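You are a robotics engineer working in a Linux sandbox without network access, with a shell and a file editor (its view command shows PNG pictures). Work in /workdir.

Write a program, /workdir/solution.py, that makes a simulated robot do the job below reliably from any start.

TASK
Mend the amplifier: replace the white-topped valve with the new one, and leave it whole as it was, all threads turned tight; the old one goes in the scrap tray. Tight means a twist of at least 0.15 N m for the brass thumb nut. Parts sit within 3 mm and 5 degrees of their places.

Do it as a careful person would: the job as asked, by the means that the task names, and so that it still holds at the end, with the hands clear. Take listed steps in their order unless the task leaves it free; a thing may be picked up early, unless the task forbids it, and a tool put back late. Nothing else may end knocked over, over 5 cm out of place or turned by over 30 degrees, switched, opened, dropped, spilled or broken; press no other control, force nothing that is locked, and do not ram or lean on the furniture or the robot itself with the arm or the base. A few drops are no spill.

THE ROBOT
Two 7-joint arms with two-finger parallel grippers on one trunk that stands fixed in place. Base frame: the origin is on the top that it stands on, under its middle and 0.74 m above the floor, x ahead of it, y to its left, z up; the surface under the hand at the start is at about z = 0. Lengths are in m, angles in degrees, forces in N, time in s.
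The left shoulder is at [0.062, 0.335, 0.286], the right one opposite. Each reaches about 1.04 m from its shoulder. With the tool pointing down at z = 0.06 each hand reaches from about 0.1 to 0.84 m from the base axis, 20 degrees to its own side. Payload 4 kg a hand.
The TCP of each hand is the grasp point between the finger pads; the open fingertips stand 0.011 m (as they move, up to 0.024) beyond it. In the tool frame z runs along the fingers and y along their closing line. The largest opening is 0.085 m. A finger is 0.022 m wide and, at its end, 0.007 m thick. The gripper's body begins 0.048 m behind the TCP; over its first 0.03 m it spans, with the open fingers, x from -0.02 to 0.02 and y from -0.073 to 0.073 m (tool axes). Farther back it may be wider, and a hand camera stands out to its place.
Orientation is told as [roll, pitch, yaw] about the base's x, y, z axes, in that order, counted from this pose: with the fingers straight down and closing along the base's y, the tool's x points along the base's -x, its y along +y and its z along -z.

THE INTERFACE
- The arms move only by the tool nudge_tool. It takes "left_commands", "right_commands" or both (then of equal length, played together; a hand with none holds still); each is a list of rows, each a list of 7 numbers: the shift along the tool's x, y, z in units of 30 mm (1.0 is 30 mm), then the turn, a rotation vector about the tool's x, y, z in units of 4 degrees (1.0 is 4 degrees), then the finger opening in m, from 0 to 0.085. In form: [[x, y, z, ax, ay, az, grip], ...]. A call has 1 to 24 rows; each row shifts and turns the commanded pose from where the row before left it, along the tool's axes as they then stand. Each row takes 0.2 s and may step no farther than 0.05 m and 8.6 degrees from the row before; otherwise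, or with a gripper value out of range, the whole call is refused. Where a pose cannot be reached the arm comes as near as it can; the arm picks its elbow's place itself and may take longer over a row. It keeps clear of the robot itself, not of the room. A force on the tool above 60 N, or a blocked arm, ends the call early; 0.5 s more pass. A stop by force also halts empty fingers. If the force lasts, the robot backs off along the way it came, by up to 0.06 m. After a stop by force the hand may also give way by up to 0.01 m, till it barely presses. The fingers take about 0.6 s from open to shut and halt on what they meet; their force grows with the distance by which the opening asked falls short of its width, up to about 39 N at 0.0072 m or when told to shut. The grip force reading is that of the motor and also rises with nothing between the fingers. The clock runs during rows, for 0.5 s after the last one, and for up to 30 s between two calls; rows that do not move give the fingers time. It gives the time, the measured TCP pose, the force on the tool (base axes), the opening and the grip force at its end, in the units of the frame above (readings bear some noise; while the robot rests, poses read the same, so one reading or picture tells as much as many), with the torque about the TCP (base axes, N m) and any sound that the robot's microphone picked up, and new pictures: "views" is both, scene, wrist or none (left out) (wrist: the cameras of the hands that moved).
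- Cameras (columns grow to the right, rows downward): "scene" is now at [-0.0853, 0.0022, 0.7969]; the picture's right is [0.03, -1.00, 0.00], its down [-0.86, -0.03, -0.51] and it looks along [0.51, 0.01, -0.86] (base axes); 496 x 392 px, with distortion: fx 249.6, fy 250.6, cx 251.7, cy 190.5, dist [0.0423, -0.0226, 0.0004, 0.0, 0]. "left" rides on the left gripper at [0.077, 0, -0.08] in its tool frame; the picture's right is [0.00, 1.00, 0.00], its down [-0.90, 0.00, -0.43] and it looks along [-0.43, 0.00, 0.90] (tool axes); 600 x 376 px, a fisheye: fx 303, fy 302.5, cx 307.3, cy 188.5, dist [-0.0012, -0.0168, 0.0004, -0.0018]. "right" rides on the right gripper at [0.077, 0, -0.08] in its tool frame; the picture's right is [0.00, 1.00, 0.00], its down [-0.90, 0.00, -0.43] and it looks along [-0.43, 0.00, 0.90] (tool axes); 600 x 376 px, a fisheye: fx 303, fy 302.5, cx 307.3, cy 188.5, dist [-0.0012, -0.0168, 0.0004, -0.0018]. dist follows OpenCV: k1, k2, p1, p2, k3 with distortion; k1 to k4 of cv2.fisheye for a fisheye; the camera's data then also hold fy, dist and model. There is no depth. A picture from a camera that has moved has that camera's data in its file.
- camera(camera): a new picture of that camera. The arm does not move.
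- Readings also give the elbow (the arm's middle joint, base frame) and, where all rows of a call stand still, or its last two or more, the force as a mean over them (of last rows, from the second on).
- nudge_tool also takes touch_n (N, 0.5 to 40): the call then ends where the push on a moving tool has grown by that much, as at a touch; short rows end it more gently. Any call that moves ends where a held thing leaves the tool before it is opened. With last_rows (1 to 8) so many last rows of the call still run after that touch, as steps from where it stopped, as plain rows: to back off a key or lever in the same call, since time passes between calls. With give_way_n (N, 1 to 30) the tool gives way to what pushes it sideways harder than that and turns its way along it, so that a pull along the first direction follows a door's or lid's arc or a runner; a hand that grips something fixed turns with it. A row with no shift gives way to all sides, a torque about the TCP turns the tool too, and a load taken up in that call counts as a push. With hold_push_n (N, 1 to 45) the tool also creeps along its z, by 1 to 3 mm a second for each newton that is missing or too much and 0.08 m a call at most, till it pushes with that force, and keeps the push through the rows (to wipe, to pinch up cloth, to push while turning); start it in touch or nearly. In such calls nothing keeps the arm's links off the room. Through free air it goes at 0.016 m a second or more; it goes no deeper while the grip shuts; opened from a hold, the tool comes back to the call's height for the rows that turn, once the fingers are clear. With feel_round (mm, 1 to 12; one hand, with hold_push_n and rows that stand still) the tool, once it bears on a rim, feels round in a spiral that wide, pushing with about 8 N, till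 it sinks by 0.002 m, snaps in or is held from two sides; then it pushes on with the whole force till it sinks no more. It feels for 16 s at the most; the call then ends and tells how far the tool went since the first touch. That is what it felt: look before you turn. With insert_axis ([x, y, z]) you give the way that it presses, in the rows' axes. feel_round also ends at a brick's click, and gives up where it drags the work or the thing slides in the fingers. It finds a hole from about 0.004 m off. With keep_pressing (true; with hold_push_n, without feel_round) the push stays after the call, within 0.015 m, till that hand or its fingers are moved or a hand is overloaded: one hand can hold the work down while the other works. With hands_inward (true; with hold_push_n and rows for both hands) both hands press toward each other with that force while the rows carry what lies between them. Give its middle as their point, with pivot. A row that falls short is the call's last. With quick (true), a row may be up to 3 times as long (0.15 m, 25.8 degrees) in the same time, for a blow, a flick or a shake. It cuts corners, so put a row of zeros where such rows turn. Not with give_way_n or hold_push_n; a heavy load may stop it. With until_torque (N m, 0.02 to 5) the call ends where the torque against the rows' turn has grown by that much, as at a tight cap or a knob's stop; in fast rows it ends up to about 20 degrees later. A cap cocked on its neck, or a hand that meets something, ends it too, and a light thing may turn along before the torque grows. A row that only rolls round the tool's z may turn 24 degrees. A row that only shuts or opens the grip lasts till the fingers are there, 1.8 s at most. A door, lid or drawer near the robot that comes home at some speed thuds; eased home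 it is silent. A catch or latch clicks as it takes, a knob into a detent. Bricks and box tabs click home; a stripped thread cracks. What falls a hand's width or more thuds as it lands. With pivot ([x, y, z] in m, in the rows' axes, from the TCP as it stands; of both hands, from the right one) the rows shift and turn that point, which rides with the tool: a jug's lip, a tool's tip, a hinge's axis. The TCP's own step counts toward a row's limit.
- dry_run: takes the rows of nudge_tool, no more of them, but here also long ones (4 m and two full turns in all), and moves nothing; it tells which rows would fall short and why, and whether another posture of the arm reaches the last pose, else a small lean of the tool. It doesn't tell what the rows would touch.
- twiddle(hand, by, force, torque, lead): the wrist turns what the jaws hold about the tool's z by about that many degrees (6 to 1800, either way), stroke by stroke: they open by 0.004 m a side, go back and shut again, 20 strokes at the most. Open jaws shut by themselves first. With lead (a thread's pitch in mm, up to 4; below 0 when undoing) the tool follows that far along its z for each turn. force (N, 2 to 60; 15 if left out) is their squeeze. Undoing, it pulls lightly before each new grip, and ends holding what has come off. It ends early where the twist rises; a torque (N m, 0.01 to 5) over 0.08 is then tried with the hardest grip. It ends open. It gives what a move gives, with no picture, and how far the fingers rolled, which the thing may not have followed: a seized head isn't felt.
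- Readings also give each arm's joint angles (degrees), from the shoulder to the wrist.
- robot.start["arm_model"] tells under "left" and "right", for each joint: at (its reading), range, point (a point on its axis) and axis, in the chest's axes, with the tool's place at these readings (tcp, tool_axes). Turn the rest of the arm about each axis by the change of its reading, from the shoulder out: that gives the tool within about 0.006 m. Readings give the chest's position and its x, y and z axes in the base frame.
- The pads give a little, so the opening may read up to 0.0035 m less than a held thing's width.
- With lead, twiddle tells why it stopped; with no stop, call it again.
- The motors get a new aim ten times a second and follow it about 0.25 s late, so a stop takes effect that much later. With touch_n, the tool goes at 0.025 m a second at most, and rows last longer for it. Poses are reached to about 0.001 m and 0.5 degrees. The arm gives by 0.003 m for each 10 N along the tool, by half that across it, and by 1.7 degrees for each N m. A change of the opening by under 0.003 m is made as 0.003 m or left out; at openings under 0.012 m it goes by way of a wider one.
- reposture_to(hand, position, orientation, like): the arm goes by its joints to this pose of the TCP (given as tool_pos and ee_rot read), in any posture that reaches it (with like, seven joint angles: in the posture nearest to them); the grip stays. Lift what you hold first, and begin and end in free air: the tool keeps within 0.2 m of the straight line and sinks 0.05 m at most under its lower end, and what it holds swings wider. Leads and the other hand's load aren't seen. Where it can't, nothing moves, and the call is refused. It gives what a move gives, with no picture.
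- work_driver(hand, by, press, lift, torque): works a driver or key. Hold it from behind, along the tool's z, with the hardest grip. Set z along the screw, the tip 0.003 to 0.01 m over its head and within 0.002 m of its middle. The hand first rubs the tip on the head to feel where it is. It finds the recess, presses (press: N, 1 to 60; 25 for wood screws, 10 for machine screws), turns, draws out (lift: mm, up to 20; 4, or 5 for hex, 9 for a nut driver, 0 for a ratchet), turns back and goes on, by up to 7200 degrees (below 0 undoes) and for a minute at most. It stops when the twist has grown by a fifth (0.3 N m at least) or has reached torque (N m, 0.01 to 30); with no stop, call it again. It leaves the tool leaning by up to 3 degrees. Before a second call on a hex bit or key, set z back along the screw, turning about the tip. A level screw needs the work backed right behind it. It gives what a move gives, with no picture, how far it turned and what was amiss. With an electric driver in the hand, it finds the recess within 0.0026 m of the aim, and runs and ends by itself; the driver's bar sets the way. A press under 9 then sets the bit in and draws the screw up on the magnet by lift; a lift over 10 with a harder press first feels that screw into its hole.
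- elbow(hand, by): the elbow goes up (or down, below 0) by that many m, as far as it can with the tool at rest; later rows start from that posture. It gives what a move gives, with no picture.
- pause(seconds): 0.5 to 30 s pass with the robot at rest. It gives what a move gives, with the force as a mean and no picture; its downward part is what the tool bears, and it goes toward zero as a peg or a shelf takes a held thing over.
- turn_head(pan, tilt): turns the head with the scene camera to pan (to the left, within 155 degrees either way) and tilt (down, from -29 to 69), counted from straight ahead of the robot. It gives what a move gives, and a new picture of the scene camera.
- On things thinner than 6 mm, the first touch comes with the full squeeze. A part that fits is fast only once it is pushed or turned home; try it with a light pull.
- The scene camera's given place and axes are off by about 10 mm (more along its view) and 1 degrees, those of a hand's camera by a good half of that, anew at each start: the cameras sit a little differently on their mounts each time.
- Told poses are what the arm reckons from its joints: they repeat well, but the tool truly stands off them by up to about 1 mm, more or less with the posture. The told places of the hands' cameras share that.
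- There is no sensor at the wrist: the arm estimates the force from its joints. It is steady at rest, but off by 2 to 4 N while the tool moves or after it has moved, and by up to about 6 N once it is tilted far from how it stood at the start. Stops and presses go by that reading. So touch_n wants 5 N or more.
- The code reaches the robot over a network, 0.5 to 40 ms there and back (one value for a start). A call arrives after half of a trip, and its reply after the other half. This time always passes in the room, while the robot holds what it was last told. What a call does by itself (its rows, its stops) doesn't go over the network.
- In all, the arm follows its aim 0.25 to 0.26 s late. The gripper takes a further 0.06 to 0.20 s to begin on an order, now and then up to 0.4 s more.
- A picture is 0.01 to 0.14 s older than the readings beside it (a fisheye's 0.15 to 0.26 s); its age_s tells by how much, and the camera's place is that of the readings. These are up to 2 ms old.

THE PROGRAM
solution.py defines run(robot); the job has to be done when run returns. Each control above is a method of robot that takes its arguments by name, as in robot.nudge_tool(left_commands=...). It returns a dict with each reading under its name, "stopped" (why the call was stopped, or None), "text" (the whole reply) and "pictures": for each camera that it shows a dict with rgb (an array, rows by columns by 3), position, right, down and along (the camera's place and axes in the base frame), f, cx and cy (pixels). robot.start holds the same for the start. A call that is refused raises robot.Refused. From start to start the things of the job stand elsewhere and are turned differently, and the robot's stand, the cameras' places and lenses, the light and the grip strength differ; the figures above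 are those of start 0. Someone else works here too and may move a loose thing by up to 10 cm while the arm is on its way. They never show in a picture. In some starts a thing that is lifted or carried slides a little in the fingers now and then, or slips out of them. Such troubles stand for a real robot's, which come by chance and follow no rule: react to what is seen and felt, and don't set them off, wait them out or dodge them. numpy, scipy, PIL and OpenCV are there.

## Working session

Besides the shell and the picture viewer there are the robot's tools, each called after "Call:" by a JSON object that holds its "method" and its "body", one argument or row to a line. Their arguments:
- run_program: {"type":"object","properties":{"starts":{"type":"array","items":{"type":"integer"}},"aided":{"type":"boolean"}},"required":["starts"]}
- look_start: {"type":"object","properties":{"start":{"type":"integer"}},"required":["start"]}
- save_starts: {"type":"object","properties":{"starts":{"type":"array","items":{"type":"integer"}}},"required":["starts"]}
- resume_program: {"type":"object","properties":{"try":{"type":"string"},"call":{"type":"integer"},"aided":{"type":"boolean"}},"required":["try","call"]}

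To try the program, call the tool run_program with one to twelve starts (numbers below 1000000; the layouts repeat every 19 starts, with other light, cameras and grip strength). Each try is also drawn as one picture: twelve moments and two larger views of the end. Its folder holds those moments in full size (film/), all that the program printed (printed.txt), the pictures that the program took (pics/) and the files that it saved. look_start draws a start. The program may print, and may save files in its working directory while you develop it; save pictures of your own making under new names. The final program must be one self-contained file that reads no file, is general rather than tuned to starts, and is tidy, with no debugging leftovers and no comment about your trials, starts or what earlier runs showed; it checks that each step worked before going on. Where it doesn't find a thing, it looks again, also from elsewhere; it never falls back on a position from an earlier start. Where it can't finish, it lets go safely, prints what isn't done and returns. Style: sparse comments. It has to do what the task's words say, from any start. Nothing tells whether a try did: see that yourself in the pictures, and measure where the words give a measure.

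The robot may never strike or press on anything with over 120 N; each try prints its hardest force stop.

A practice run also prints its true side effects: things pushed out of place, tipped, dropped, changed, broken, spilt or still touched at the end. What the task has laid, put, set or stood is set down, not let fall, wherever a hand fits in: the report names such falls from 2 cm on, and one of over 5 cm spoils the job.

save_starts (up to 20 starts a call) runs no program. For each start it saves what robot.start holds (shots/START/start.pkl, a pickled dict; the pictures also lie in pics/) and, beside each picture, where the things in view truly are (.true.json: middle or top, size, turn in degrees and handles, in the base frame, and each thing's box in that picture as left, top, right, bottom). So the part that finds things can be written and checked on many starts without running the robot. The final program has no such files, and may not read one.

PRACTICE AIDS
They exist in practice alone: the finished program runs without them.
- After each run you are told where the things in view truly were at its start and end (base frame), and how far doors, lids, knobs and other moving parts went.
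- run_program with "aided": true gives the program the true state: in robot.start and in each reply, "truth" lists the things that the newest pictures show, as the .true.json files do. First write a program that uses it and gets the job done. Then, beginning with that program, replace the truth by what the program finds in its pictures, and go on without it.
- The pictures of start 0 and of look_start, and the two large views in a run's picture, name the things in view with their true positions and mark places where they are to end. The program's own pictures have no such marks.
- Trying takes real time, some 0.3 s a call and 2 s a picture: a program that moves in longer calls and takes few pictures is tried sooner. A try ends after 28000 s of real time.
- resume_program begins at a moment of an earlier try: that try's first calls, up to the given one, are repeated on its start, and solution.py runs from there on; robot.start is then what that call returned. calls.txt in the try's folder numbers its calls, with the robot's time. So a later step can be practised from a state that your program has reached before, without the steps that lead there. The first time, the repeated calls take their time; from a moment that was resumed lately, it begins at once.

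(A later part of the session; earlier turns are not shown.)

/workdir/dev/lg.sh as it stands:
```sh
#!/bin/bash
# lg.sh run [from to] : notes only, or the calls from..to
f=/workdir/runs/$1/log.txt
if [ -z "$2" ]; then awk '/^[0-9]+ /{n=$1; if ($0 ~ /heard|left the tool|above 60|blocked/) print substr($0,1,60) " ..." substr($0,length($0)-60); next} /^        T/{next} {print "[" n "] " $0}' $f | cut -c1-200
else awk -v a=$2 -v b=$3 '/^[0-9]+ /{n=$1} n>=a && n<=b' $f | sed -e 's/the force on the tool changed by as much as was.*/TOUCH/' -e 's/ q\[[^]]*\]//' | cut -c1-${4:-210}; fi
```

Call:
{"method": "run_program", "body": {
  "starts": [133,134,135,136,137,138,139,140,141,142,143,144],
  "aided": true
}}

```text
start 133: the program ran to its end; ended at 898 s after 429 calls; force stops 0; side effects: none; picture: runs/091_start133/film.png
truly, at the start (base frame, m): black valve cage middle [0.321, -0.01, 0.105], turned -90.0 degrees; valve middle [0.321, 0.024, 0.097], turned -90.0 degrees; valve middle [0.323, -0.225, 0.025], turned 68.0 degrees; brass thumb nut middle [0.321, -0.01, 0.152], turned -90.0 degrees; white-topped valve middle [0.321, -0.044, 0.097], turned -90.0 degrees; scrap tray top [0.285, 0.195, 0.013], turned -90.0 degrees; amplifier leaflet middle [0.6, -0.034, 0.133], turned -88.0 degrees; valve amplifier middle [0.349, -0.01, 0.084], turned -90.0 degrees; blue parts board middle [0.345, -0.01, 0.013], turned -90.0 degrees; scrap tray middle [0.285, 0.195, 0.021], turned -90.0 degrees
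truly, at the end (base frame, m): black valve cage middle [0.32, -0.01, 0.105], turned -90.0 degrees; valve middle [0.321, 0.024, 0.097], turned -90.0 degrees; valve middle [0.321, -0.044, 0.097], turned -91.0 degrees; brass thumb nut middle [0.321, -0.01, 0.151], turned 99.0 degrees; white-topped valve middle [0.286, 0.194, 0.028], turned 17.0 degrees; scrap tray top [0.285, 0.195, 0.013], turned -90.0 degrees; valve amplifier middle [0.349, -0.01, 0.084], turned -90.0 degrees; blue parts board middle [0.345, -0.01, 0.013], turned -90.0 degrees; amplifier leaflet middle [0.6, -0.034, 0.133], turned -88.0 degrees; scrap tray middle [0.285, 0.195, 0.021], turned -90.0 degrees
refit_cage: the fingers met something beside the cage
Done.

start 134: the program ran to its end; ended at 1037 s after 502 calls; force stops 0; side effects: none; picture: runs/091_start134/film.png
truly, at the start (base frame, m): black valve cage middle [0.321, 0.09, 0.105], turned -90.0 degrees; valve middle [0.321, 0.124, 0.097], turned -90.0 degrees; valve middle [0.269, -0.175, 0.025], turned 51.0 degrees; brass thumb nut middle [0.321, 0.09, 0.152], turned -90.0 degrees; white-topped valve middle [0.321, 0.056, 0.097], turned -90.0 degrees; scrap tray top [0.285, 0.295, 0.013], turned -90.0 degrees; scrap tray middle [0.285, 0.295, 0.021], turned -90.0 degrees; valve amplifier middle [0.349, 0.09, 0.084], turned -90.0 degrees; amplifier leaflet middle [0.607, 0.081, 0.133], turned -92.0 degrees; blue parts board middle [0.345, 0.09, 0.013], turned -90.0 degrees
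truly, at the end (base frame, m): black valve cage middle [0.322, 0.091, 0.105], turned -90.0 degrees; valve middle [0.321, 0.124, 0.097], turned -90.0 degrees; valve middle [0.321, 0.056, 0.097], turned -89.0 degrees; brass thumb nut middle [0.321, 0.09, 0.151], turned 91.0 degrees; white-topped valve middle [0.285, 0.294, 0.028], turned 16.0 degrees; scrap tray top [0.285, 0.295, 0.013], turned -90.0 degrees; valve amplifier middle [0.349, 0.09, 0.084], turned -90.0 degrees; blue parts board middle [0.345, 0.09, 0.013], turned -90.0 degrees; scrap tray middle [0.285, 0.295, 0.021], turned -90.0 degrees; amplifier leaflet middle [0.607, 0.081, 0.133], turned -92.0 degrees
refit_cage: the fingers met something beside the cage
Done.

start 135: the program ran to its end; ended at 947 s after 444 calls; force stops 0; side effects: none; picture: runs/091_start135/film.png
truly, at the start (base frame, m): black valve cage middle [0.271, 0.04, 0.105], turned -90.0 degrees; valve middle [0.271, 0.074, 0.097], turned -90.0 degrees; valve middle [0.218, -0.234, 0.024], turned -22.0 degrees; brass thumb nut middle [0.271, 0.04, 0.152], turned -90.0 degrees; white-topped valve middle [0.271, 0.006, 0.097], turned -90.0 degrees; scrap tray top [0.235, 0.245, 0.013], turned -90.0 degrees; valve amplifier middle [0.299, 0.04, 0.084], turned -90.0 degrees; amplifier leaflet middle [0.553, 0.055, 0.133], turned -94.0 degrees; blue parts board middle [0.295, 0.04, 0.013], turned -90.0 degrees; scrap tray middle [0.235, 0.245, 0.021], turned -90.0 degrees
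truly, at the end (base frame, m): black valve cage middle [0.271, 0.04, 0.105], turned -90.0 degrees; valve middle [0.271, 0.074, 0.097], turned -90.0 degrees; valve middle [0.271, 0.006, 0.097], turned -90.0 degrees; brass thumb nut middle [0.271, 0.04, 0.151], turned 102.0 degrees; white-topped valve middle [0.233, 0.246, 0.028], turned 16.0 degrees; scrap tray top [0.235, 0.245, 0.013], turned -90.0 degrees; valve amplifier middle [0.299, 0.04, 0.084], turned -90.0 degrees; blue parts board middle [0.295, 0.04, 0.013], turned -90.0 degrees; amplifier leaflet middle [0.553, 0.055, 0.133], turned -94.0 degrees; scrap tray middle [0.235, 0.245, 0.021], turned -90.0 degrees
fit_new_valve: the pins do not go into the socket
Done.

start 136: the program ran to its end; ended at 981 s after 471 calls; force stops 0; side effects: none; picture: runs/091_start136/film.png
truly, at the start (base frame, m): black valve cage middle [0.221, -0.01, 0.105], turned -90.0 degrees; valve middle [0.221, 0.024, 0.097], turned -90.0 degrees; valve middle [0.182, -0.313, 0.019], turned -12.0 degrees; brass thumb nut middle [0.221, -0.01, 0.152], turned -90.0 degrees; white-topped valve middle [0.221, -0.044, 0.097], turned -90.0 degrees; scrap tray top [0.185, 0.195, 0.013], turned -90.0 degrees; amplifier leaflet middle [0.498, -0.012, 0.133], turned -91.0 degrees; valve amplifier middle [0.249, -0.01, 0.084], turned -90.0 degrees; scrap tray middle [0.185, 0.195, 0.021], turned -90.0 degrees
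truly, at the end (base frame, m): black valve cage middle [0.222, -0.01, 0.105], turned -89.0 degrees; valve middle [0.221, 0.024, 0.097], turned -90.0 degrees; valve middle [0.221, -0.044, 0.097], turned -89.0 degrees; brass thumb nut middle [0.221, -0.01, 0.151], turned 95.0 degrees; white-topped valve middle [0.185, 0.191, 0.028], turned 16.0 degrees; scrap tray top [0.185, 0.195, 0.013], turned -90.0 degrees; valve amplifier middle [0.249, -0.01, 0.084], turned -90.0 degrees; blue parts board middle [0.245, -0.01, 0.013], turned -90.0 degrees; amplifier leaflet middle [0.498, -0.012, 0.133], turned -91.0 degrees; scrap tray middle [0.185, 0.195, 0.021], turned -90.0 degrees
remove_nut: the nut slipped out of the left hand
remove_nut: the nut is not where it was
Done.

start 137: the program ran to its end; ended at 905 s after 415 calls; force stops 0; side effects: none; picture: runs/091_start137/film.png
truly, at the start (base frame, m): black valve cage middle [0.321, -0.01, 0.105], turned -90.0 degrees; valve middle [0.321, 0.024, 0.097], turned -90.0 degrees; valve middle [0.151, -0.24, 0.015], turned 26.0 degrees; brass thumb nut middle [0.321, -0.01, 0.152], turned -90.0 degrees; white-topped valve middle [0.321, -0.044, 0.097], turned -90.0 degrees; scrap tray top [0.285, 0.195, 0.013], turned -90.0 degrees; valve amplifier middle [0.349, -0.01, 0.084], turned -90.0 degrees; scrap tray middle [0.285, 0.195, 0.021], turned -90.0 degrees; amplifier leaflet middle [0.611, -0.092, 0.133], turned -90.0 degrees; blue parts board middle [0.345, -0.01, 0.013], turned -90.0 degrees
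truly, at the end (base frame, m): black valve cage middle [0.321, -0.011, 0.105], turned -90.0 degrees; valve middle [0.321, 0.024, 0.097], turned -90.0 degrees; valve middle [0.321, -0.044, 0.097], turned -89.0 degrees; brass thumb nut middle [0.321, -0.01, 0.151], turned 102.0 degrees; white-topped valve middle [0.283, 0.196, 0.028], turned 16.0 degrees; scrap tray top [0.285, 0.195, 0.013], turned -90.0 degrees; valve amplifier middle [0.349, -0.01, 0.084], turned -90.0 degrees; blue parts board middle [0.345, -0.01, 0.013], turned -90.0 degrees; scrap tray middle [0.285, 0.195, 0.021], turned -90.0 degrees; amplifier leaflet middle [0.611, -0.092, 0.133], turned -90.0 degrees
Done.

start 138: the program ran to its end; ended at 909 s after 419 calls; force stops 0; side effects: none; picture: runs/091_start138/film.png
truly, at the start (base frame, m): black valve cage middle [0.321, -0.01, 0.105], turned -90.0 degrees; valve middle [0.321, 0.024, 0.097], turned -90.0 degrees; valve middle [0.185, -0.227, 0.015], turned -24.0 degrees; brass thumb nut middle [0.321, -0.01, 0.152], turned -90.0 degrees; white-topped valve middle [0.321, -0.044, 0.097], turned -90.0 degrees; scrap tray top [0.285, 0.195, 0.013], turned -90.0 degrees; valve amplifier middle [0.349, -0.01, 0.084], turned -90.0 degrees; scrap tray middle [0.285, 0.195, 0.021], turned -90.0 degrees; amplifier leaflet middle [0.603, -0.002, 0.133], turned -89.0 degrees; blue parts board middle [0.345, -0.01, 0.013], turned -90.0 degrees
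truly, at the end (base frame, m): black valve cage middle [0.322, -0.011, 0.105], turned -90.0 degrees; valve middle [0.321, 0.024, 0.097], turned -90.0 degrees; valve middle [0.321, -0.044, 0.097], turned -89.0 degrees; brass thumb nut middle [0.321, -0.01, 0.151], turned 99.0 degrees; white-topped valve middle [0.286, 0.193, 0.028], turned 17.0 degrees; scrap tray top [0.285, 0.195, 0.013], turned -90.0 degrees; valve amplifier middle [0.349, -0.01, 0.084], turned -90.0 degrees; blue parts board middle [0.345, -0.01, 0.013], turned -90.0 degrees; amplifier leaflet middle [0.603, -0.002, 0.133], turned -89.0 degrees; scrap tray middle [0.285, 0.195, 0.021], turned -90.0 degrees
Done.

start 139: the program ran to its end; ended at 527 s after 293 calls; force stops 0; side effects: none; picture: runs/091_start139/film.png
truly, at the start (base frame, m): black valve cage middle [0.221, -0.01, 0.105], turned -90.0 degrees; valve middle [0.221, 0.024, 0.097], turned -90.0 degrees; valve middle [0.278, -0.212, 0.025], turned -137.0 degrees; brass thumb nut middle [0.221, -0.01, 0.152], turned -90.0 degrees; white-topped valve middle [0.221, -0.044, 0.097], turned -90.0 degrees; scrap tray top [0.185, 0.195, 0.013], turned -90.0 degrees; amplifier leaflet middle [0.501, -0.008, 0.133], turned -91.0 degrees; valve amplifier middle [0.249, -0.01, 0.084], turned -90.0 degrees; blue parts board middle [0.245, -0.01, 0.013], turned -90.0 degrees; scrap tray middle [0.185, 0.195, 0.021], turned -90.0 degrees
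truly, at the end (base frame, m): black valve cage middle [0.326, 0.192, 0.049], turned -90.0 degrees; valve middle [0.221, 0.024, 0.097], turned -90.0 degrees; valve middle [0.233, -0.314, 0.015], turned -74.0 degrees; brass thumb nut middle [0.329, -0.248, 0.016], turned -6.0 degrees; white-topped valve middle [0.183, 0.195, 0.028], turned 16.0 degrees; scrap tray top [0.185, 0.195, 0.013], turned -90.0 degrees
fit_new_valve: the left hand shut to 0.0000 m instead of 0.0287 m
fit_new_valve: the left hand shut to 0.0000 m instead of 0.0287 m
fit_new_valve: the left hand shut to 0.0000 m instead of 0.0287 m
fit_new_valve: the left hand shut to 0.0000 m instead of 0.0287 m
fit_new_valve: the left hand shut to 0.0000 m instead of 0.0287 m
fit_new_valve: the left hand shut to 0.0000 m instead of 0.0287 m
let_go: no room was found on the board
let_go: the new valve slipped out of the right hand
Not done: fit new valve, square new valve, refit cage, refit nut, withdraw

start 140: the program ran to its end; ended at 881 s after 410 calls; force stops 0; side effects: none; picture: runs/091_start140/film.png
truly, at the start (base frame, m): black valve cage middle [0.271, 0.04, 0.105], turned -90.0 degrees; valve middle [0.271, 0.074, 0.097], turned -90.0 degrees; valve middle [0.177, -0.204, 0.025], turned -57.0 degrees; brass thumb nut middle [0.271, 0.04, 0.152], turned -90.0 degrees; white-topped valve middle [0.271, 0.006, 0.097], turned -90.0 degrees; scrap tray top [0.235, 0.245, 0.013], turned -90.0 degrees; valve amplifier middle [0.299, 0.04, 0.084], turned -90.0 degrees; amplifier leaflet middle [0.563, 0.015, 0.133], turned -91.0 degrees; scrap tray middle [0.235, 0.245, 0.021], turned -90.0 degrees; blue parts board middle [0.295, 0.04, 0.013], turned -90.0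 degrees
truly, at the end (base frame, m): black valve cage middle [0.271, 0.041, 0.105], turned -90.0 degrees; valve middle [0.271, 0.075, 0.097], turned -90.0 degrees; valve middle [0.271, 0.007, 0.097], turned -89.0 degrees; brass thumb nut middle [0.271, 0.041, 0.151], turned 104.0 degrees; white-topped valve middle [0.231, 0.243, 0.028], turned 4.0 degrees; scrap tray top [0.235, 0.245, 0.013], turned -90.0 degrees; valve amplifier middle [0.299, 0.041, 0.084], turned -90.0 degrees; blue parts board middle [0.295, 0.04, 0.013], turned -90.0 degrees; scrap tray middle [0.235, 0.245, 0.021], turned -90.0 degrees; amplifier leaflet middle [0.563, 0.015, 0.133], turned -91.0 degrees
Done.

start 141: the program ran to its end; ended at 897 s after 408 calls; force stops 0; side effects: none; picture: runs/091_start141/film.png
truly, at the start (base frame, m): black valve cage middle [0.271, 0.04, 0.105], turned -90.0 degrees; valve middle [0.271, 0.074, 0.097], turned -90.0 degrees; valve middle [0.155, -0.219, 0.021], turned 139.0 degrees; brass thumb nut middle [0.271, 0.04, 0.152], turned -90.0 degrees; white-topped valve middle [0.271, 0.006, 0.097], turned -90.0 degrees; scrap tray top [0.235, 0.245, 0.013], turned -90.0 degrees; valve amplifier middle [0.299, 0.04, 0.084], turned -90.0 degrees; amplifier leaflet middle [0.552, 0.061, 0.133], turned -92.0 degrees; blue parts board middle [0.295, 0.04, 0.013], turned -90.0 degrees; scrap tray middle [0.235, 0.245, 0.021], turned -90.0 degrees
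truly, at the end (base frame, m): black valve cage middle [0.272, 0.039, 0.105], turned -90.0 degrees; valve middle [0.271, 0.074, 0.097], turned -90.0 degrees; valve middle [0.271, 0.006, 0.097], turned -90.0 degrees; brass thumb nut middle [0.271, 0.04, 0.151], turned 98.0 degrees; white-topped valve middle [0.233, 0.242, 0.028], turned 16.0 degrees; scrap tray top [0.235, 0.245, 0.013], turned -90.0 degrees; valve amplifier middle [0.299, 0.04, 0.084], turned -90.0 degrees; blue parts board middle [0.295, 0.04, 0.013], turned -90.0 degrees; amplifier leaflet middle [0.552, 0.061, 0.133], turned -92.0 degrees; scrap tray middle [0.235, 0.245, 0.021], turned -90.0 degrees
Done.

start 142: the program ran to its end; ended at 421 s after 227 calls; force stops 0; side effects: none; picture: runs/091_start142/film.png
truly, at the start (base frame, m): black valve cage middle [0.221, -0.01, 0.105], turned -90.0 degrees; valve middle [0.221, 0.024, 0.097], turned -90.0 degrees; valve middle [0.26, -0.344, 0.015], turned 156.0 degrees; brass thumb nut middle [0.221, -0.01, 0.152], turned -90.0 degrees; white-topped valve middle [0.221, -0.044, 0.097], turned -90.0 degrees; scrap tray top [0.185, 0.195, 0.013], turned -90.0 degrees; amplifier leaflet middle [0.509, -0.086, 0.133], turned -90.0 degrees; valve amplifier middle [0.249, -0.01, 0.084], turned -90.0 degrees; blue parts board middle [0.245, -0.01, 0.013], turned -90.0 degrees; scrap tray middle [0.185, 0.195, 0.021], turned -90.0 degrees
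truly, at the end (base frame, m): black valve cage middle [0.325, 0.19, 0.049], turned -90.0 degrees; valve middle [0.221, 0.024, 0.097], turned -90.0 degrees; valve middle [0.26, -0.344, 0.015], turned 156.0 degrees; brass thumb nut middle [0.294, -0.2, 0.022], turned -67.0 degrees; white-topped valve middle [0.221, -0.044, 0.097], turned -90.0 degrees; scrap tray top [0.185, 0.195, 0.013], turned -90.0 degrees; valve amplifier middle [0.249, -0.01, 0.084], turned -90.0 degrees; blue parts board middle [0.245, -0.01, 0.013], turned -90.0 degrees; scrap tray middle [0.185, 0.195, 0.021], turned -90.0 degrees; amplifier leaflet middle [0.509, -0.086, 0.133], turned -90.0 degrees
remove_nut: the nut slipped out of the left hand
remove_nut: no way was found to take the nut
^^^^^^^^^^^^^^^^^^^^^^^^^^^^^^^^^^^^^^^^^^
  File "solution.py", line 1785, in attempt
    step()
    ~~~~^^
  File "solution.py", line 1508, in refit_cage
    for socket in (self.socket, -self.socket):
                                ^^^^^^^^^^^^
TypeError: bad operand type for unary -: 'NoneType'

start 143: the program ran to its end; ended at 913 s after 423 calls; force stops 0; side effects: none; picture: runs/091_start143/film.png
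truly, at the start (base frame, m): black valve cage middle [0.271, 0.04, 0.105], turned -90.0 degrees; valve middle [0.271, 0.074, 0.097], turned -90.0 degrees; valve middle [0.173, -0.228, 0.024], turned 177.0 degrees; brass thumb nut middle [0.271, 0.04, 0.152], turned -90.0 degrees; white-topped valve middle [0.271, 0.006, 0.097], turned -90.0 degrees; scrap tray top [0.235, 0.245, 0.013], turned -90.0 degrees; amplifier leaflet middle [0.549, -0.001, 0.133], turned -87.0 degrees; valve amplifier middle [0.299, 0.04, 0.084], turned -90.0 degrees; blue parts board middle [0.295, 0.04, 0.013], turned -90.0 degrees; scrap tray middle [0.235, 0.245, 0.021], turned -90.0 degrees
truly, at the end (base frame, m): black valve cage middle [0.272, 0.041, 0.105], turned -90.0 degrees; valve middle [0.271, 0.074, 0.097], turned -90.0 degrees; valve middle [0.271, 0.006, 0.097], turned -91.0 degrees; brass thumb nut middle [0.271, 0.04, 0.151], turned 97.0 degrees; white-topped valve middle [0.235, 0.242, 0.028], turned 16.0 degrees; scrap tray top [0.235, 0.245, 0.013], turned -90.0 degrees; valve amplifier middle [0.299, 0.04, 0.084], turned -90.0 degrees; blue parts board middle [0.295, 0.04, 0.013], turned -90.0 degrees; amplifier leaflet middle [0.549, -0.001, 0.133], turned -87.0 degrees; scrap tray middle [0.235, 0.245, 0.021], turned -90.0 degrees
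refit_cage: the fingers met something beside the cage
Done.

start 144: the program ran to its end; ended at 863 s after 401 calls; force stops 0; side effects: none; picture: runs/091_start144/film.png
truly, at the start (base frame, m): black valve cage middle [0.271, -0.06, 0.105], turned -90.0 degrees; valve middle [0.271, -0.026, 0.097], turned -90.0 degrees; valve middle [0.276, -0.253, 0.025], turned 117.0 degrees; brass thumb nut middle [0.271, -0.06, 0.152], turned -90.0 degrees; white-topped valve middle [0.271, -0.094, 0.097], turned -90.0 degrees; scrap tray top [0.235, 0.145, 0.013], turned -90.0 degrees; amplifier leaflet middle [0.555, -0.045, 0.133], turned -87.0 degrees; valve amplifier middle [0.299, -0.06, 0.084], turned -90.0 degrees; blue parts board middle [0.295, -0.06, 0.013], turned -90.0 degrees
truly, at the end (base frame, m): black valve cage middle [0.272, -0.059, 0.105], turned -90.0 degrees; valve middle [0.271, -0.026, 0.097], turned -90.0 degrees; valve middle [0.271, -0.094, 0.097], turned -90.0 degrees; brass thumb nut middle [0.271, -0.06, 0.151], turned 98.0 degrees; white-topped valve middle [0.234, 0.141, 0.028], turned 16.0 degrees; scrap tray top [0.235, 0.145, 0.013], turned -90.0 degrees; valve amplifier middle [0.299, -0.06, 0.084], turned -90.0 degrees; blue parts board middle [0.295, -0.06, 0.013], turned -90.0 degrees; amplifier leaflet middle [0.555, -0.045, 0.133], turned -87.0 degrees; scrap tray middle [0.235, 0.145, 0.021], turned -90.0 degrees
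Done.
```

```bash
cd /workdir; dev/lg.sh 091_start139 | tail -40; dev/lg.sh 091_start139 222 262 200
```

```text
[58] amp [ 0.2211 -0.0102  0.    ] 0.14785463513311115 [0.38 0.34]
[58] nut [ 0.2213 -0.0106  0.1462] 0.8717948717948718 0.9230769230769231
[121] best [ 0.2496 -0.0106  0.0325  0.1595] [0.38 0.38 0.38 0.38 0.38 0.38]
[121] amp [ 0.2211 -0.0106  0.    ] 0.16355027594011545 [0.35 0.41]
[121] lid [ 0.     -0.0002  0.0019] -0.028170648114512004 0.8296703296703297
[129] release left [0.3267 0.1909 0.0906] [-0.     0.007 -1.   ] [-0. -0.  1.]
[149] cage [0.3258 0.1914 0.0506] [ 0.0066 -0.0006  1.    ] 0.09544504096605527 0.7696969696969697 3.2678687789316485 8.689525927365324
[149] upright [0.326  0.1914 0.009 ] 0.7666666666666667
[149] best [0.326  0.1914 0.049  0.0395] [0.77]
[149] found cage [0.326  0.1914 0.049 ] 0.039474001970170446 0.0 [0.3266 0.1912 0.049  0.0916]
[155] best [ 0.2497 -0.0105  0.0325  0.1278] [0.41 0.4  0.4  0.4  0.4  0.4 ]
[155] amp [ 0.2212 -0.0105  0.    ] 0.1313626051761418 [0.49 0.32]
[155] domes 45.61385981241862 184.7472661336263 [-0.    -0.034 -0.   ]
[155] red behind 0.011618566101995008
162 316.9 take_old_valve.take_valve.back_off.move L7  [221.4 ....1] F[0.4,2.9,-2.7] g28.9 q[47,28,-27,107,16,48,8] heard: pop
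[179] ridge [85.2143  0.4603]
[179] held [-0.0004 -0.0002  0.0661] [ 0.0042  0.0045 -1.    ] 89.9698318309075 0.4603195165649083 [330, 93] [0.3297 0.0066 0.2675]
[193] best [ 0.1821  0.1956  0.0165 -0.0251] [0.77 0.77 0.77 0.77 0.77 0.77 0.66 0.66 0.44]
[193] found tray [0.1821 0.1956 0.0165] -0.025111256256619967 0.0 [ 0.1834  0.197   0.0165 -0.0133]
[193] lying place 1 [0.1821 0.1941 0.029 ]
[200] close [ 0.0022 -0.0019  0.    ] 0.2609334143415971 0.5217391304347826
[204] dark in tray 1.0
[211] valve spots [0.87, 0.94]
[211] best [   0.2803   -0.2159    0.0247 -138.8793] [0.52]
[211] top level new valve 55.117719650268555
[211] found new valve [ 0.2803 -0.2159  0.0247] -138.8792764735923 -138.8792764735923 [   0.2781   -0.212     0.0247 -137.8717]
[216] valve spots [0.97]
[216] best [   0.2793   -0.2164    0.0247 -139.2928] [0.53]
[216] top level new valve 82.960812886556
[216] valve [ 0.2793 -0.2164  0.0247] -139.2928045563572
[229] TROUBLE the left hand shut to 0.0000 m instead of 0.0287 m
[238] TROUBLE the left hand shut to 0.0000 m instead of 0.0287 m
[247] TROUBLE the left hand shut to 0.0000 m instead of 0.0287 m
[256] TROUBLE the left hand shut to 0.0000 m instead of 0.0287 m
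[265] TROUBLE the left hand shut to 0.0000 m instead of 0.0287 m
[274] TROUBLE the left hand shut to 0.0000 m instead of 0.0287 m
[285] TROUBLE no room was found on the board
288 517.1 free_spot.look_round.cross.travel R11  [319.5,-209 ...ing left the tool; the commanded pose is now the measured one
[288] TROUBLE the new valve slipped out of the right hand
[293] cpu 20.718164759
222 414.1 fit_new_valve.present.cross.travel R19  [329.9,-13.0,251.2] [0.9,-82.0,89.0] F[1.5,1.0,0.2] g31.2 
        T valve [331,29,246] 157.0 95
223 417.8 fit_new_valve.present.cross.swing L {'like': '[50,-3,0,108,0,75,-74]'} [239.6,112.8,315.1] [0.1,-0.1,-156.3] F[1.8,2.0,1.5] g56.0 
        T valve [331,29,246] 158.0 95
224 423.1 fit_new_valve.present.cross.travel L24  [326.6,35.2,336.1] [-17.2,7.6,21.7] F[-0.4,3.5,-0.8] g56.0 
225 423.8 fit_new_valve.present.cross.travel L1  [330.9,32.6,337.0] [-18.9,5.0,14.6] F[-1.4,2.7,-0.3] g56.0 
226 424.5 fit_new_valve.present.pass_up.travel L1  [330.3,32.0,337.4] [-19.4,5.0,14.7] F[0.3,2.6,-0.3] g56.0 
227 425.2 present.pass_up.travel.arrive L1  [330.0,31.2,336.8] [-19.4,5.0,14.2] F[0.5,2.2,-0.2] g56.0 
228 427.9 fit_new_valve.present.pass_up.feel L11 {'touch_n': 7} [330.2,14.2,289.5] [-19.3,5.0,14.2] F[0.1,2.3,2.3] g56.0 
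        T valve [331,28,246] 157.0 95
229 429.1 pass_up.take.shut.wait L1  [330.1,13.8,289.4] [-19.3,4.9,14.2] F[0.2,1.6,0.1] g0.0 
        T valve [331,29,247] 158.0 95
TROUBLE the left hand shut to 0.0000 m instead of 0.0287 m
230 430.4 recover L4  [330.0,30.9,336.3] [-19.3,5.0,14.2] F[-0.1,1.1,-1.9] g0.0 
231 431.5 recover.open.wait L1  [330.1,31.0,336.3] [-19.3,5.0,14.2] F[-0.2,1.1,-1.9] g44.5 
232 434.2 recover.feel R11 {'touch_n': 12} [330.7,-41.9,255.5] [0.1,-82.2,89.9] F[1.6,1.1,3.0] g31.2 
        T valve [331,0,250] 158.0 95
233 435.1 fit_new_valve.present.cross.travel R1  [329.4,-11.5,251.8] [0.3,-82.2,89.7] F[1.7,0.6,0.9] g31.2 
        T valve [330,30,247] 158.0 95
234 436.0 fit_new_valve.present.open.wait L1  [330.2,30.9,336.2] [-19.3,5.0,14.2] F[-0.2,1.1,-1.9] g56.4 
        T valve [331,30,247] 158.0 95
235 436.7 fit_new_valve.present.cross.travel L1  [330.2,30.9,336.2] [-19.3,5.0,14.2] F[-0.2,1.1,-1.9] g56.4 
236 437.4 fit_new_valve.present.pass_up.travel L1  [330.0,31.7,337.4] [-19.3,5.0,14.2] F[-0.2,1.4,-2.0] g56.4 
237 440.1 fit_new_valve.present.pass_up.feel L11 {'touch_n': 7} [329.5,15.3,289.5] [-19.1,5.4,14.1] F[0.3,3.6,3.6] g56.8 
        T valve [331,30,246] 157.0 95
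238 441.4 pass_up.take.shut.wait L1  [329.4,14.2,288.6] [-19.2,5.4,14.2] F[1.0,2.9,0.6] g0.0 
        T valve [330,30,247] 158.0 95
TROUBLE the left hand shut to 0.0000 m instead of 0.0287 m
239 442.8 recover L4  [330.4,32.0,336.4] [-19.3,5.3,14.3] F[-1.2,0.2,-1.5] g0.0 
        T valve [331,30,247] 158.0 95
240 443.9 recover.open.wait L1  [330.3,31.9,336.3] [-19.3,5.3,14.3] F[-0.8,0.3,-1.2] g44.5 
241 446.6 recover.feel R11 {'touch_n': 12} [330.0,-41.3,255.7] [0.2,-82.2,89.8] F[2.2,2.0,1.3] g31.2 
        T valve [331,0,251] 158.0 95
242 447.3 fit_new_valve.present.cross.travel R1  [330.8,-12.2,251.7] [0.1,-82.2,89.9] F[1.1,2.2,0.6] g31.2 
        T valve [332,30,247] 158.0 95
243 448.2 fit_new_valve.present.open.wait L1  [330.2,31.8,336.1] [-19.2,5.4,14.3] F[-0.9,0.3,-1.2] g56.4 
        T valve [331,30,247] 158.0 95
244 448.9 fit_new_valve.present.cross.travel L1  [330.0,31.6,337.7] [-19.3,4.9,14.2] F[-0.1,0.8,-1.4] g56.4 
245 449.6 fit_new_valve.present.pass_up.travel L1  [330.7,31.8,337.3] [-19.2,4.9,14.3] F[-0.6,0.6,-0.8] g56.4 
246 452.3 fit_new_valve.present.pass_up.feel L11 {'touch_n': 7} [331.4,15.0,289.8] [-19.1,4.9,14.3] F[0.0,4.0,3.2] g56.8 
        T valve [332,30,246] 157.0 95
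247 453.6 pass_up.take.shut.wait L1  [330.6,14.8,289.3] [-19.0,4.8,14.3] F[0.3,3.5,0.0] g0.0 
        T valve [331,30,248] 158.0 95
TROUBLE the left hand shut to 0.0000 m instead of 0.0287 m
248 455.0 recover L4  [330.6,32.0,337.2] [-19.0,4.7,14.3] F[0.1,1.6,-2.2] g0.0 
        T valve [331,30,247] 158.0 95
249 456.1 recover.open.wait L1  [331.0,32.0,337.2] [-19.0,5.2,14.3] F[-0.5,1.6,-0.9] g43.6 
250 458.6 recover.feel R10 {'touch_n': 12} [330.8,-41.7,256.7] [0.1,-82.1,90.3] F[2.9,1.8,-0.6] g31.2 
        T valve [331,0,251] 158.0 95
251 459.3 fit_new_valve.present.cross.travel R1  [329.1,-12.5,251.7] [0.3,-82.1,89.7] F[2.6,1.6,1.5] g31.2 
        T valve [330,29,246] 157.0 95
252 460.4 fit_new_valve.present.open.wait L1  [330.9,31.9,337.2] [-19.0,5.2,14.3] F[-0.6,1.7,-0.8] g55.6 
        T valve [330,29,247] 157.0 95
253 461.1 fit_new_valve.present.cross.travel L1  [330.9,31.9,337.2] [-19.0,5.2,14.3] F[-0.6,1.6,-0.9] g55.6 
254 461.9 fit_new_valve.present.pass_up.travel L1  [330.1,31.7,337.1] [-19.5,5.2,14.3] F[-0.7,2.4,-0.3] g55.6 
255 464.6 fit_new_valve.present.pass_up.feel L11 {'touch_n': 7} [329.8,14.1,290.0] [-19.3,5.3,14.3] F[-1.0,1.9,1.1] g55.6 
        T valve [330,29,246] 157.0 95
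256 465.7 pass_up.take.shut.wait L1  [329.6,14.3,289.9] [-19.2,5.4,14.3] F[-1.0,1.3,0.6] g0.0 
TROUBLE the left hand shut to 0.0000 m instead of 0.0287 m
257 467.0 recover L4  [330.0,31.0,337.0] [-19.2,5.3,14.3] F[0.0,1.8,-0.8] g0.0 
258 468.1 recover.open.wait L1  [329.9,30.9,336.8] [-19.2,5.3,14.3] F[-0.1,1.8,-0.9] g44.5 
259 470.8 recover.feel R11 {'touch_n': 12} [329.8,-41.6,255.2] [0.1,-82.1,89.8] F[2.1,2.7,1.6] g31.2 
        T valve [331,0,250] 157.0 95
260 471.5 fit_new_valve.present.cross.travel R1  [330.3,-12.0,252.2] [0.2,-82.1,89.8] F[2.8,1.2,1.1] g31.2 
        T valve [331,30,247] 157.0 95
261 472.4 fit_new_valve.present.open.wait L1  [329.9,30.8,336.8] [-19.2,5.3,14.2] F[-0.1,1.8,-0.8] g56.4 
262 473.2 fit_new_valve.present.cross.travel L1  [329.9,30.9,336.8] [-19.2,5.3,14.2] F[-0.1,1.8,-0.8] g56.4 
```

```bash
cd /workdir && dev/lg.sh 091_start142 | tail -42; dev/lg.sh 091_start142 100 125 200
```

```text
[169] amp [ 0.221  -0.0111  0.    ] -0.07383682290765908 [0.49 0.33]
[169] nut [ 0.221  -0.0111  0.1498] 0.0 0.0
[175] best [ 0.2557 -0.0978  0.0776  0.    ] [0.97]
[175] found nut [ 0.2557 -0.0978  0.0776] 0.0 103.464817663404 [ 0.2559 -0.0976  0.0776  0.    ]
[175] TROUBLE no way was found to take the nut
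[185] best [ 0.2498 -0.0113  0.0325 -0.0657] [0.39 0.39 0.38 0.38 0.38 0.38]
[185] amp [ 0.2213 -0.0112  0.    ] -0.07123620159061997 [0.48 0.3 ]
[185] nut [ 0.2213 -0.0112  0.1498] 0.0 0.0
[191] best [ 0.2561 -0.0977  0.0776  0.    ] [0.98]
[191] found nut [ 0.2561 -0.0977  0.0776] 0.0 103.28224249278733 [ 0.2557 -0.0978  0.0776  0.    ]
[199] close [-0.0024 -0.0009  0.    ] 0.0 0.5
[221] cage [0.326  0.1887 0.0499] [-0.0006  0.0044  1.    ] 179.79522303189378 0.7227272727272728 3.183424260119379 8.848236228866742
[221] upright [0.326  0.1888 0.009 ] 0.7181818181818181
[221] best [  0.326    0.1888   0.049  179.7955] [0.72]
[221] found cage [0.326  0.1888 0.049 ] 179.79546223595034 0.0 [ 0.326   0.1889  0.049  -0.2238]
[227] best [ 0.2497 -0.0112  0.0325 -0.0721] [0.4 0.4 0.4 0.4 0.4 0.4]
[227] amp [ 0.2212 -0.0112  0.    ] -0.07830412129873228 [0.34 0.47]
[227] Traceback (most recent call last):
[227]   File "solution.py", line 1880, in run
[227]     try: globals().get('experiment', _run)(rec)
[227]          ~~~~~~~~~~~~~~~~~~~~~~~~~~~~~~~~~^^^^^
[227]   File "solution.py", line 1815, in run
[227]     while steps and job.attempt(steps[0]):
[227]                     ~~~~~~~~~~~^^^^^^^^^^
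[227]   File "solution.py", line 1785, in attempt
[227]     step()
[227]     ~~~~^^
[227]   File "solution.py", line 1362, in remove_nut
[227]     self.take_nut()
[227]     ~~~~~~~~~~~~~^^
[227]   File "solution.py", line 1330, in take_nut
[227]     require(all(map(self.attempt, (self.remove_cage, self.remove_nut, self.refit_cage))), 'the nut is shut in')
[227]             ~~~^^^^^^^^^^^^^^^^^^^^^^^^^^^^^^^^^^^^^^^^^^^^^^^^^^^^^^^^^^^^^^^^^^^^^^^^^
[227]   File "solution.py", line 1785, in attempt
[227]     step()
[227]     ~~~~^^
[227]   File "solution.py", line 1508, in refit_cage
[227]     for socket in (self.socket, -self.socket):
[227]                                 ^^^^^^^^^^^^
[227] TypeError: bad operand type for unary -: 'NoneType'
[227] 
[227] cpu 30.312201889
100 210.9 unscrew.take.shut.wait L1  [221.3,-10.9,175.9] [0.0,-0.1,-17.3] F[-0.9,1.2,1.3] g25.1 
101 211.6 remove_nut.take_nut.unscrew L1  [221.3,-10.9,175.9] [0.0,-0.1,-17.3] F[-0.6,1.6,1.3] g25.1 
102 216.7 remove_nut.take_nut.unscrew.spin L23  [220.9,-11.5,175.9] [0.2,-0.1,-113.2] F[-1.4,-0.2,1.7] g25.1 
        T brass thumb nut [221,-10,156] 128.0 0
103 219.0 take_nut.unscrew.lifts_off.feel L9 {'touch_n': 7} [220.3,-11.8,185.1] [0.3,-0.2,-113.5] F[-2.6,-1.4,1.2] g25.1 
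        T brass thumb nut [221,-11,166] 128.0 0
104 220.3 unscrew.lifts_off.back_off.move L4  [220.5,-10.9,204.4] [0.2,-0.1,-113.4] F[-2.5,0.0,0.9] g25.1 
        T brass thumb nut [221,-10,185] 128.0 0
105 221.0 touch_down.cross.rise.move L1  [220.7,-11.0,209.0] [0.3,-0.2,-113.5] F[-0.3,-0.5,-1.7] g25.1 
        T brass thumb nut [221,-10,190] 128.0 0
106 223.3 set_down.touch_down.cross.travel L18  [258.1,-107.2,208.0] [-0.1,0.1,179.9] F[-0.2,-0.7,2.1] g0.0 heard: thud | stopped in row 10 (left hand): the held thing left the tool; the commanded pos
        T brass thumb nut [256,-97,78] 12.0 90
TROUBLE the nut slipped out of the left hand
107 224.6 recover L4  [258.2,-106.9,259.0] [0.0,0.2,-179.9] F[-1.3,-0.4,2.0] g0.0 
108 225.7 recover.open.wait L1  [258.5,-106.9,258.3] [0.0,0.2,-179.9] F[-0.2,-1.4,1.5] g44.3 
109 228.2 free_spot.look_round.cross.travel L9  [319.9,-211.6,239.2] [0.0,-0.4,115.2] F[-0.1,-1.6,1.6] g44.3 
110 229.2 free_spot.look_round.look.picture R {'seconds': 0.5} [212.9,-272.6,775.3] [-48.3,-30.4,85.9] F[1.6,-1.7,1.7] g85.3 
111  free_spot.look_round.look.picture L 
112 232.2 sight_amplifier.look_round.cross.travel L12  [221.3,-11.5,209.9] [0.0,-0.1,24.6] F[-0.8,-2.2,0.6] g44.3 
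113 233.2 sight_amplifier.look_round.look.picture R {'seconds': 0.5} [213.0,-272.6,775.3] [-48.3,-30.4,85.9] F[1.5,-1.6,1.8] g85.3 
114  sight_amplifier.look_round.look.picture L 
115 238.6 sight_amplifier.look_round.cross.travel L24  [220.8,-11.3,210.1] [0.1,-0.2,-155.2] F[-1.4,-1.9,0.8] g44.3 
116 239.6 sight_amplifier.look_round.look.picture R {'seconds': 0.5} [212.9,-272.6,775.3] [-48.3,-30.4,85.9] F[1.5,-1.8,1.8] g85.3 
117  sight_amplifier.look_round.look.picture L 
best [ 0.2496 -0.0113  0.0325 -0.0695] [0.36 0.36 0.36 0.36 0.36 0.36]
amp [ 0.2211 -0.0113  0.    ] -0.07419066143836266 [0.33 0.4 ]
nut [ 0.2211 -0.0113  0.1498] 0.0 0.0
118 241.5 search.look_round.cross.travel L3  [258.1,-107.5,209.7] [-0.5,0.0,-155.9] F[-1.5,-1.5,2.0] g44.3 
119 242.5 search.look_round.look.picture R {'seconds': 0.5} [212.8,-272.6,775.3] [-48.3,-30.4,85.9] F[1.6,-2.0,1.7] g85.3 
120  search.look_round.look.picture L 
121 247.9 search.look_round.cross.travel L24  [259.0,-107.1,210.4] [0.0,0.0,24.0] F[-1.6,-1.0,1.1] g44.3 
122 248.9 search.look_round.look.picture R {'seconds': 0.5} [212.9,-272.6,775.3] [-48.3,-30.4,85.9] F[1.5,-1.9,1.8] g85.3 
123  search.look_round.look.picture L 
best [ 0.2559 -0.0976  0.0776  0.    ] [0.97]
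found nut [ 0.2559 -0.0976  0.0776] 0.0 102.29178765649131 [   0.2582   -0.1072    0.1879 -162.8001]
124 252.3 look_round.cross.rise.move L2  [257.5,-107.6,241.0] [-0.1,0.0,23.9] F[-0.7,-1.4,2.4] g44.3 
125 256.2 free_spot.look_round.cross.travel L17  [320.0,188.7,240.0] [0.2,0.2,150.8] F[-1.0,-0.9,1.1] g44.3 
```

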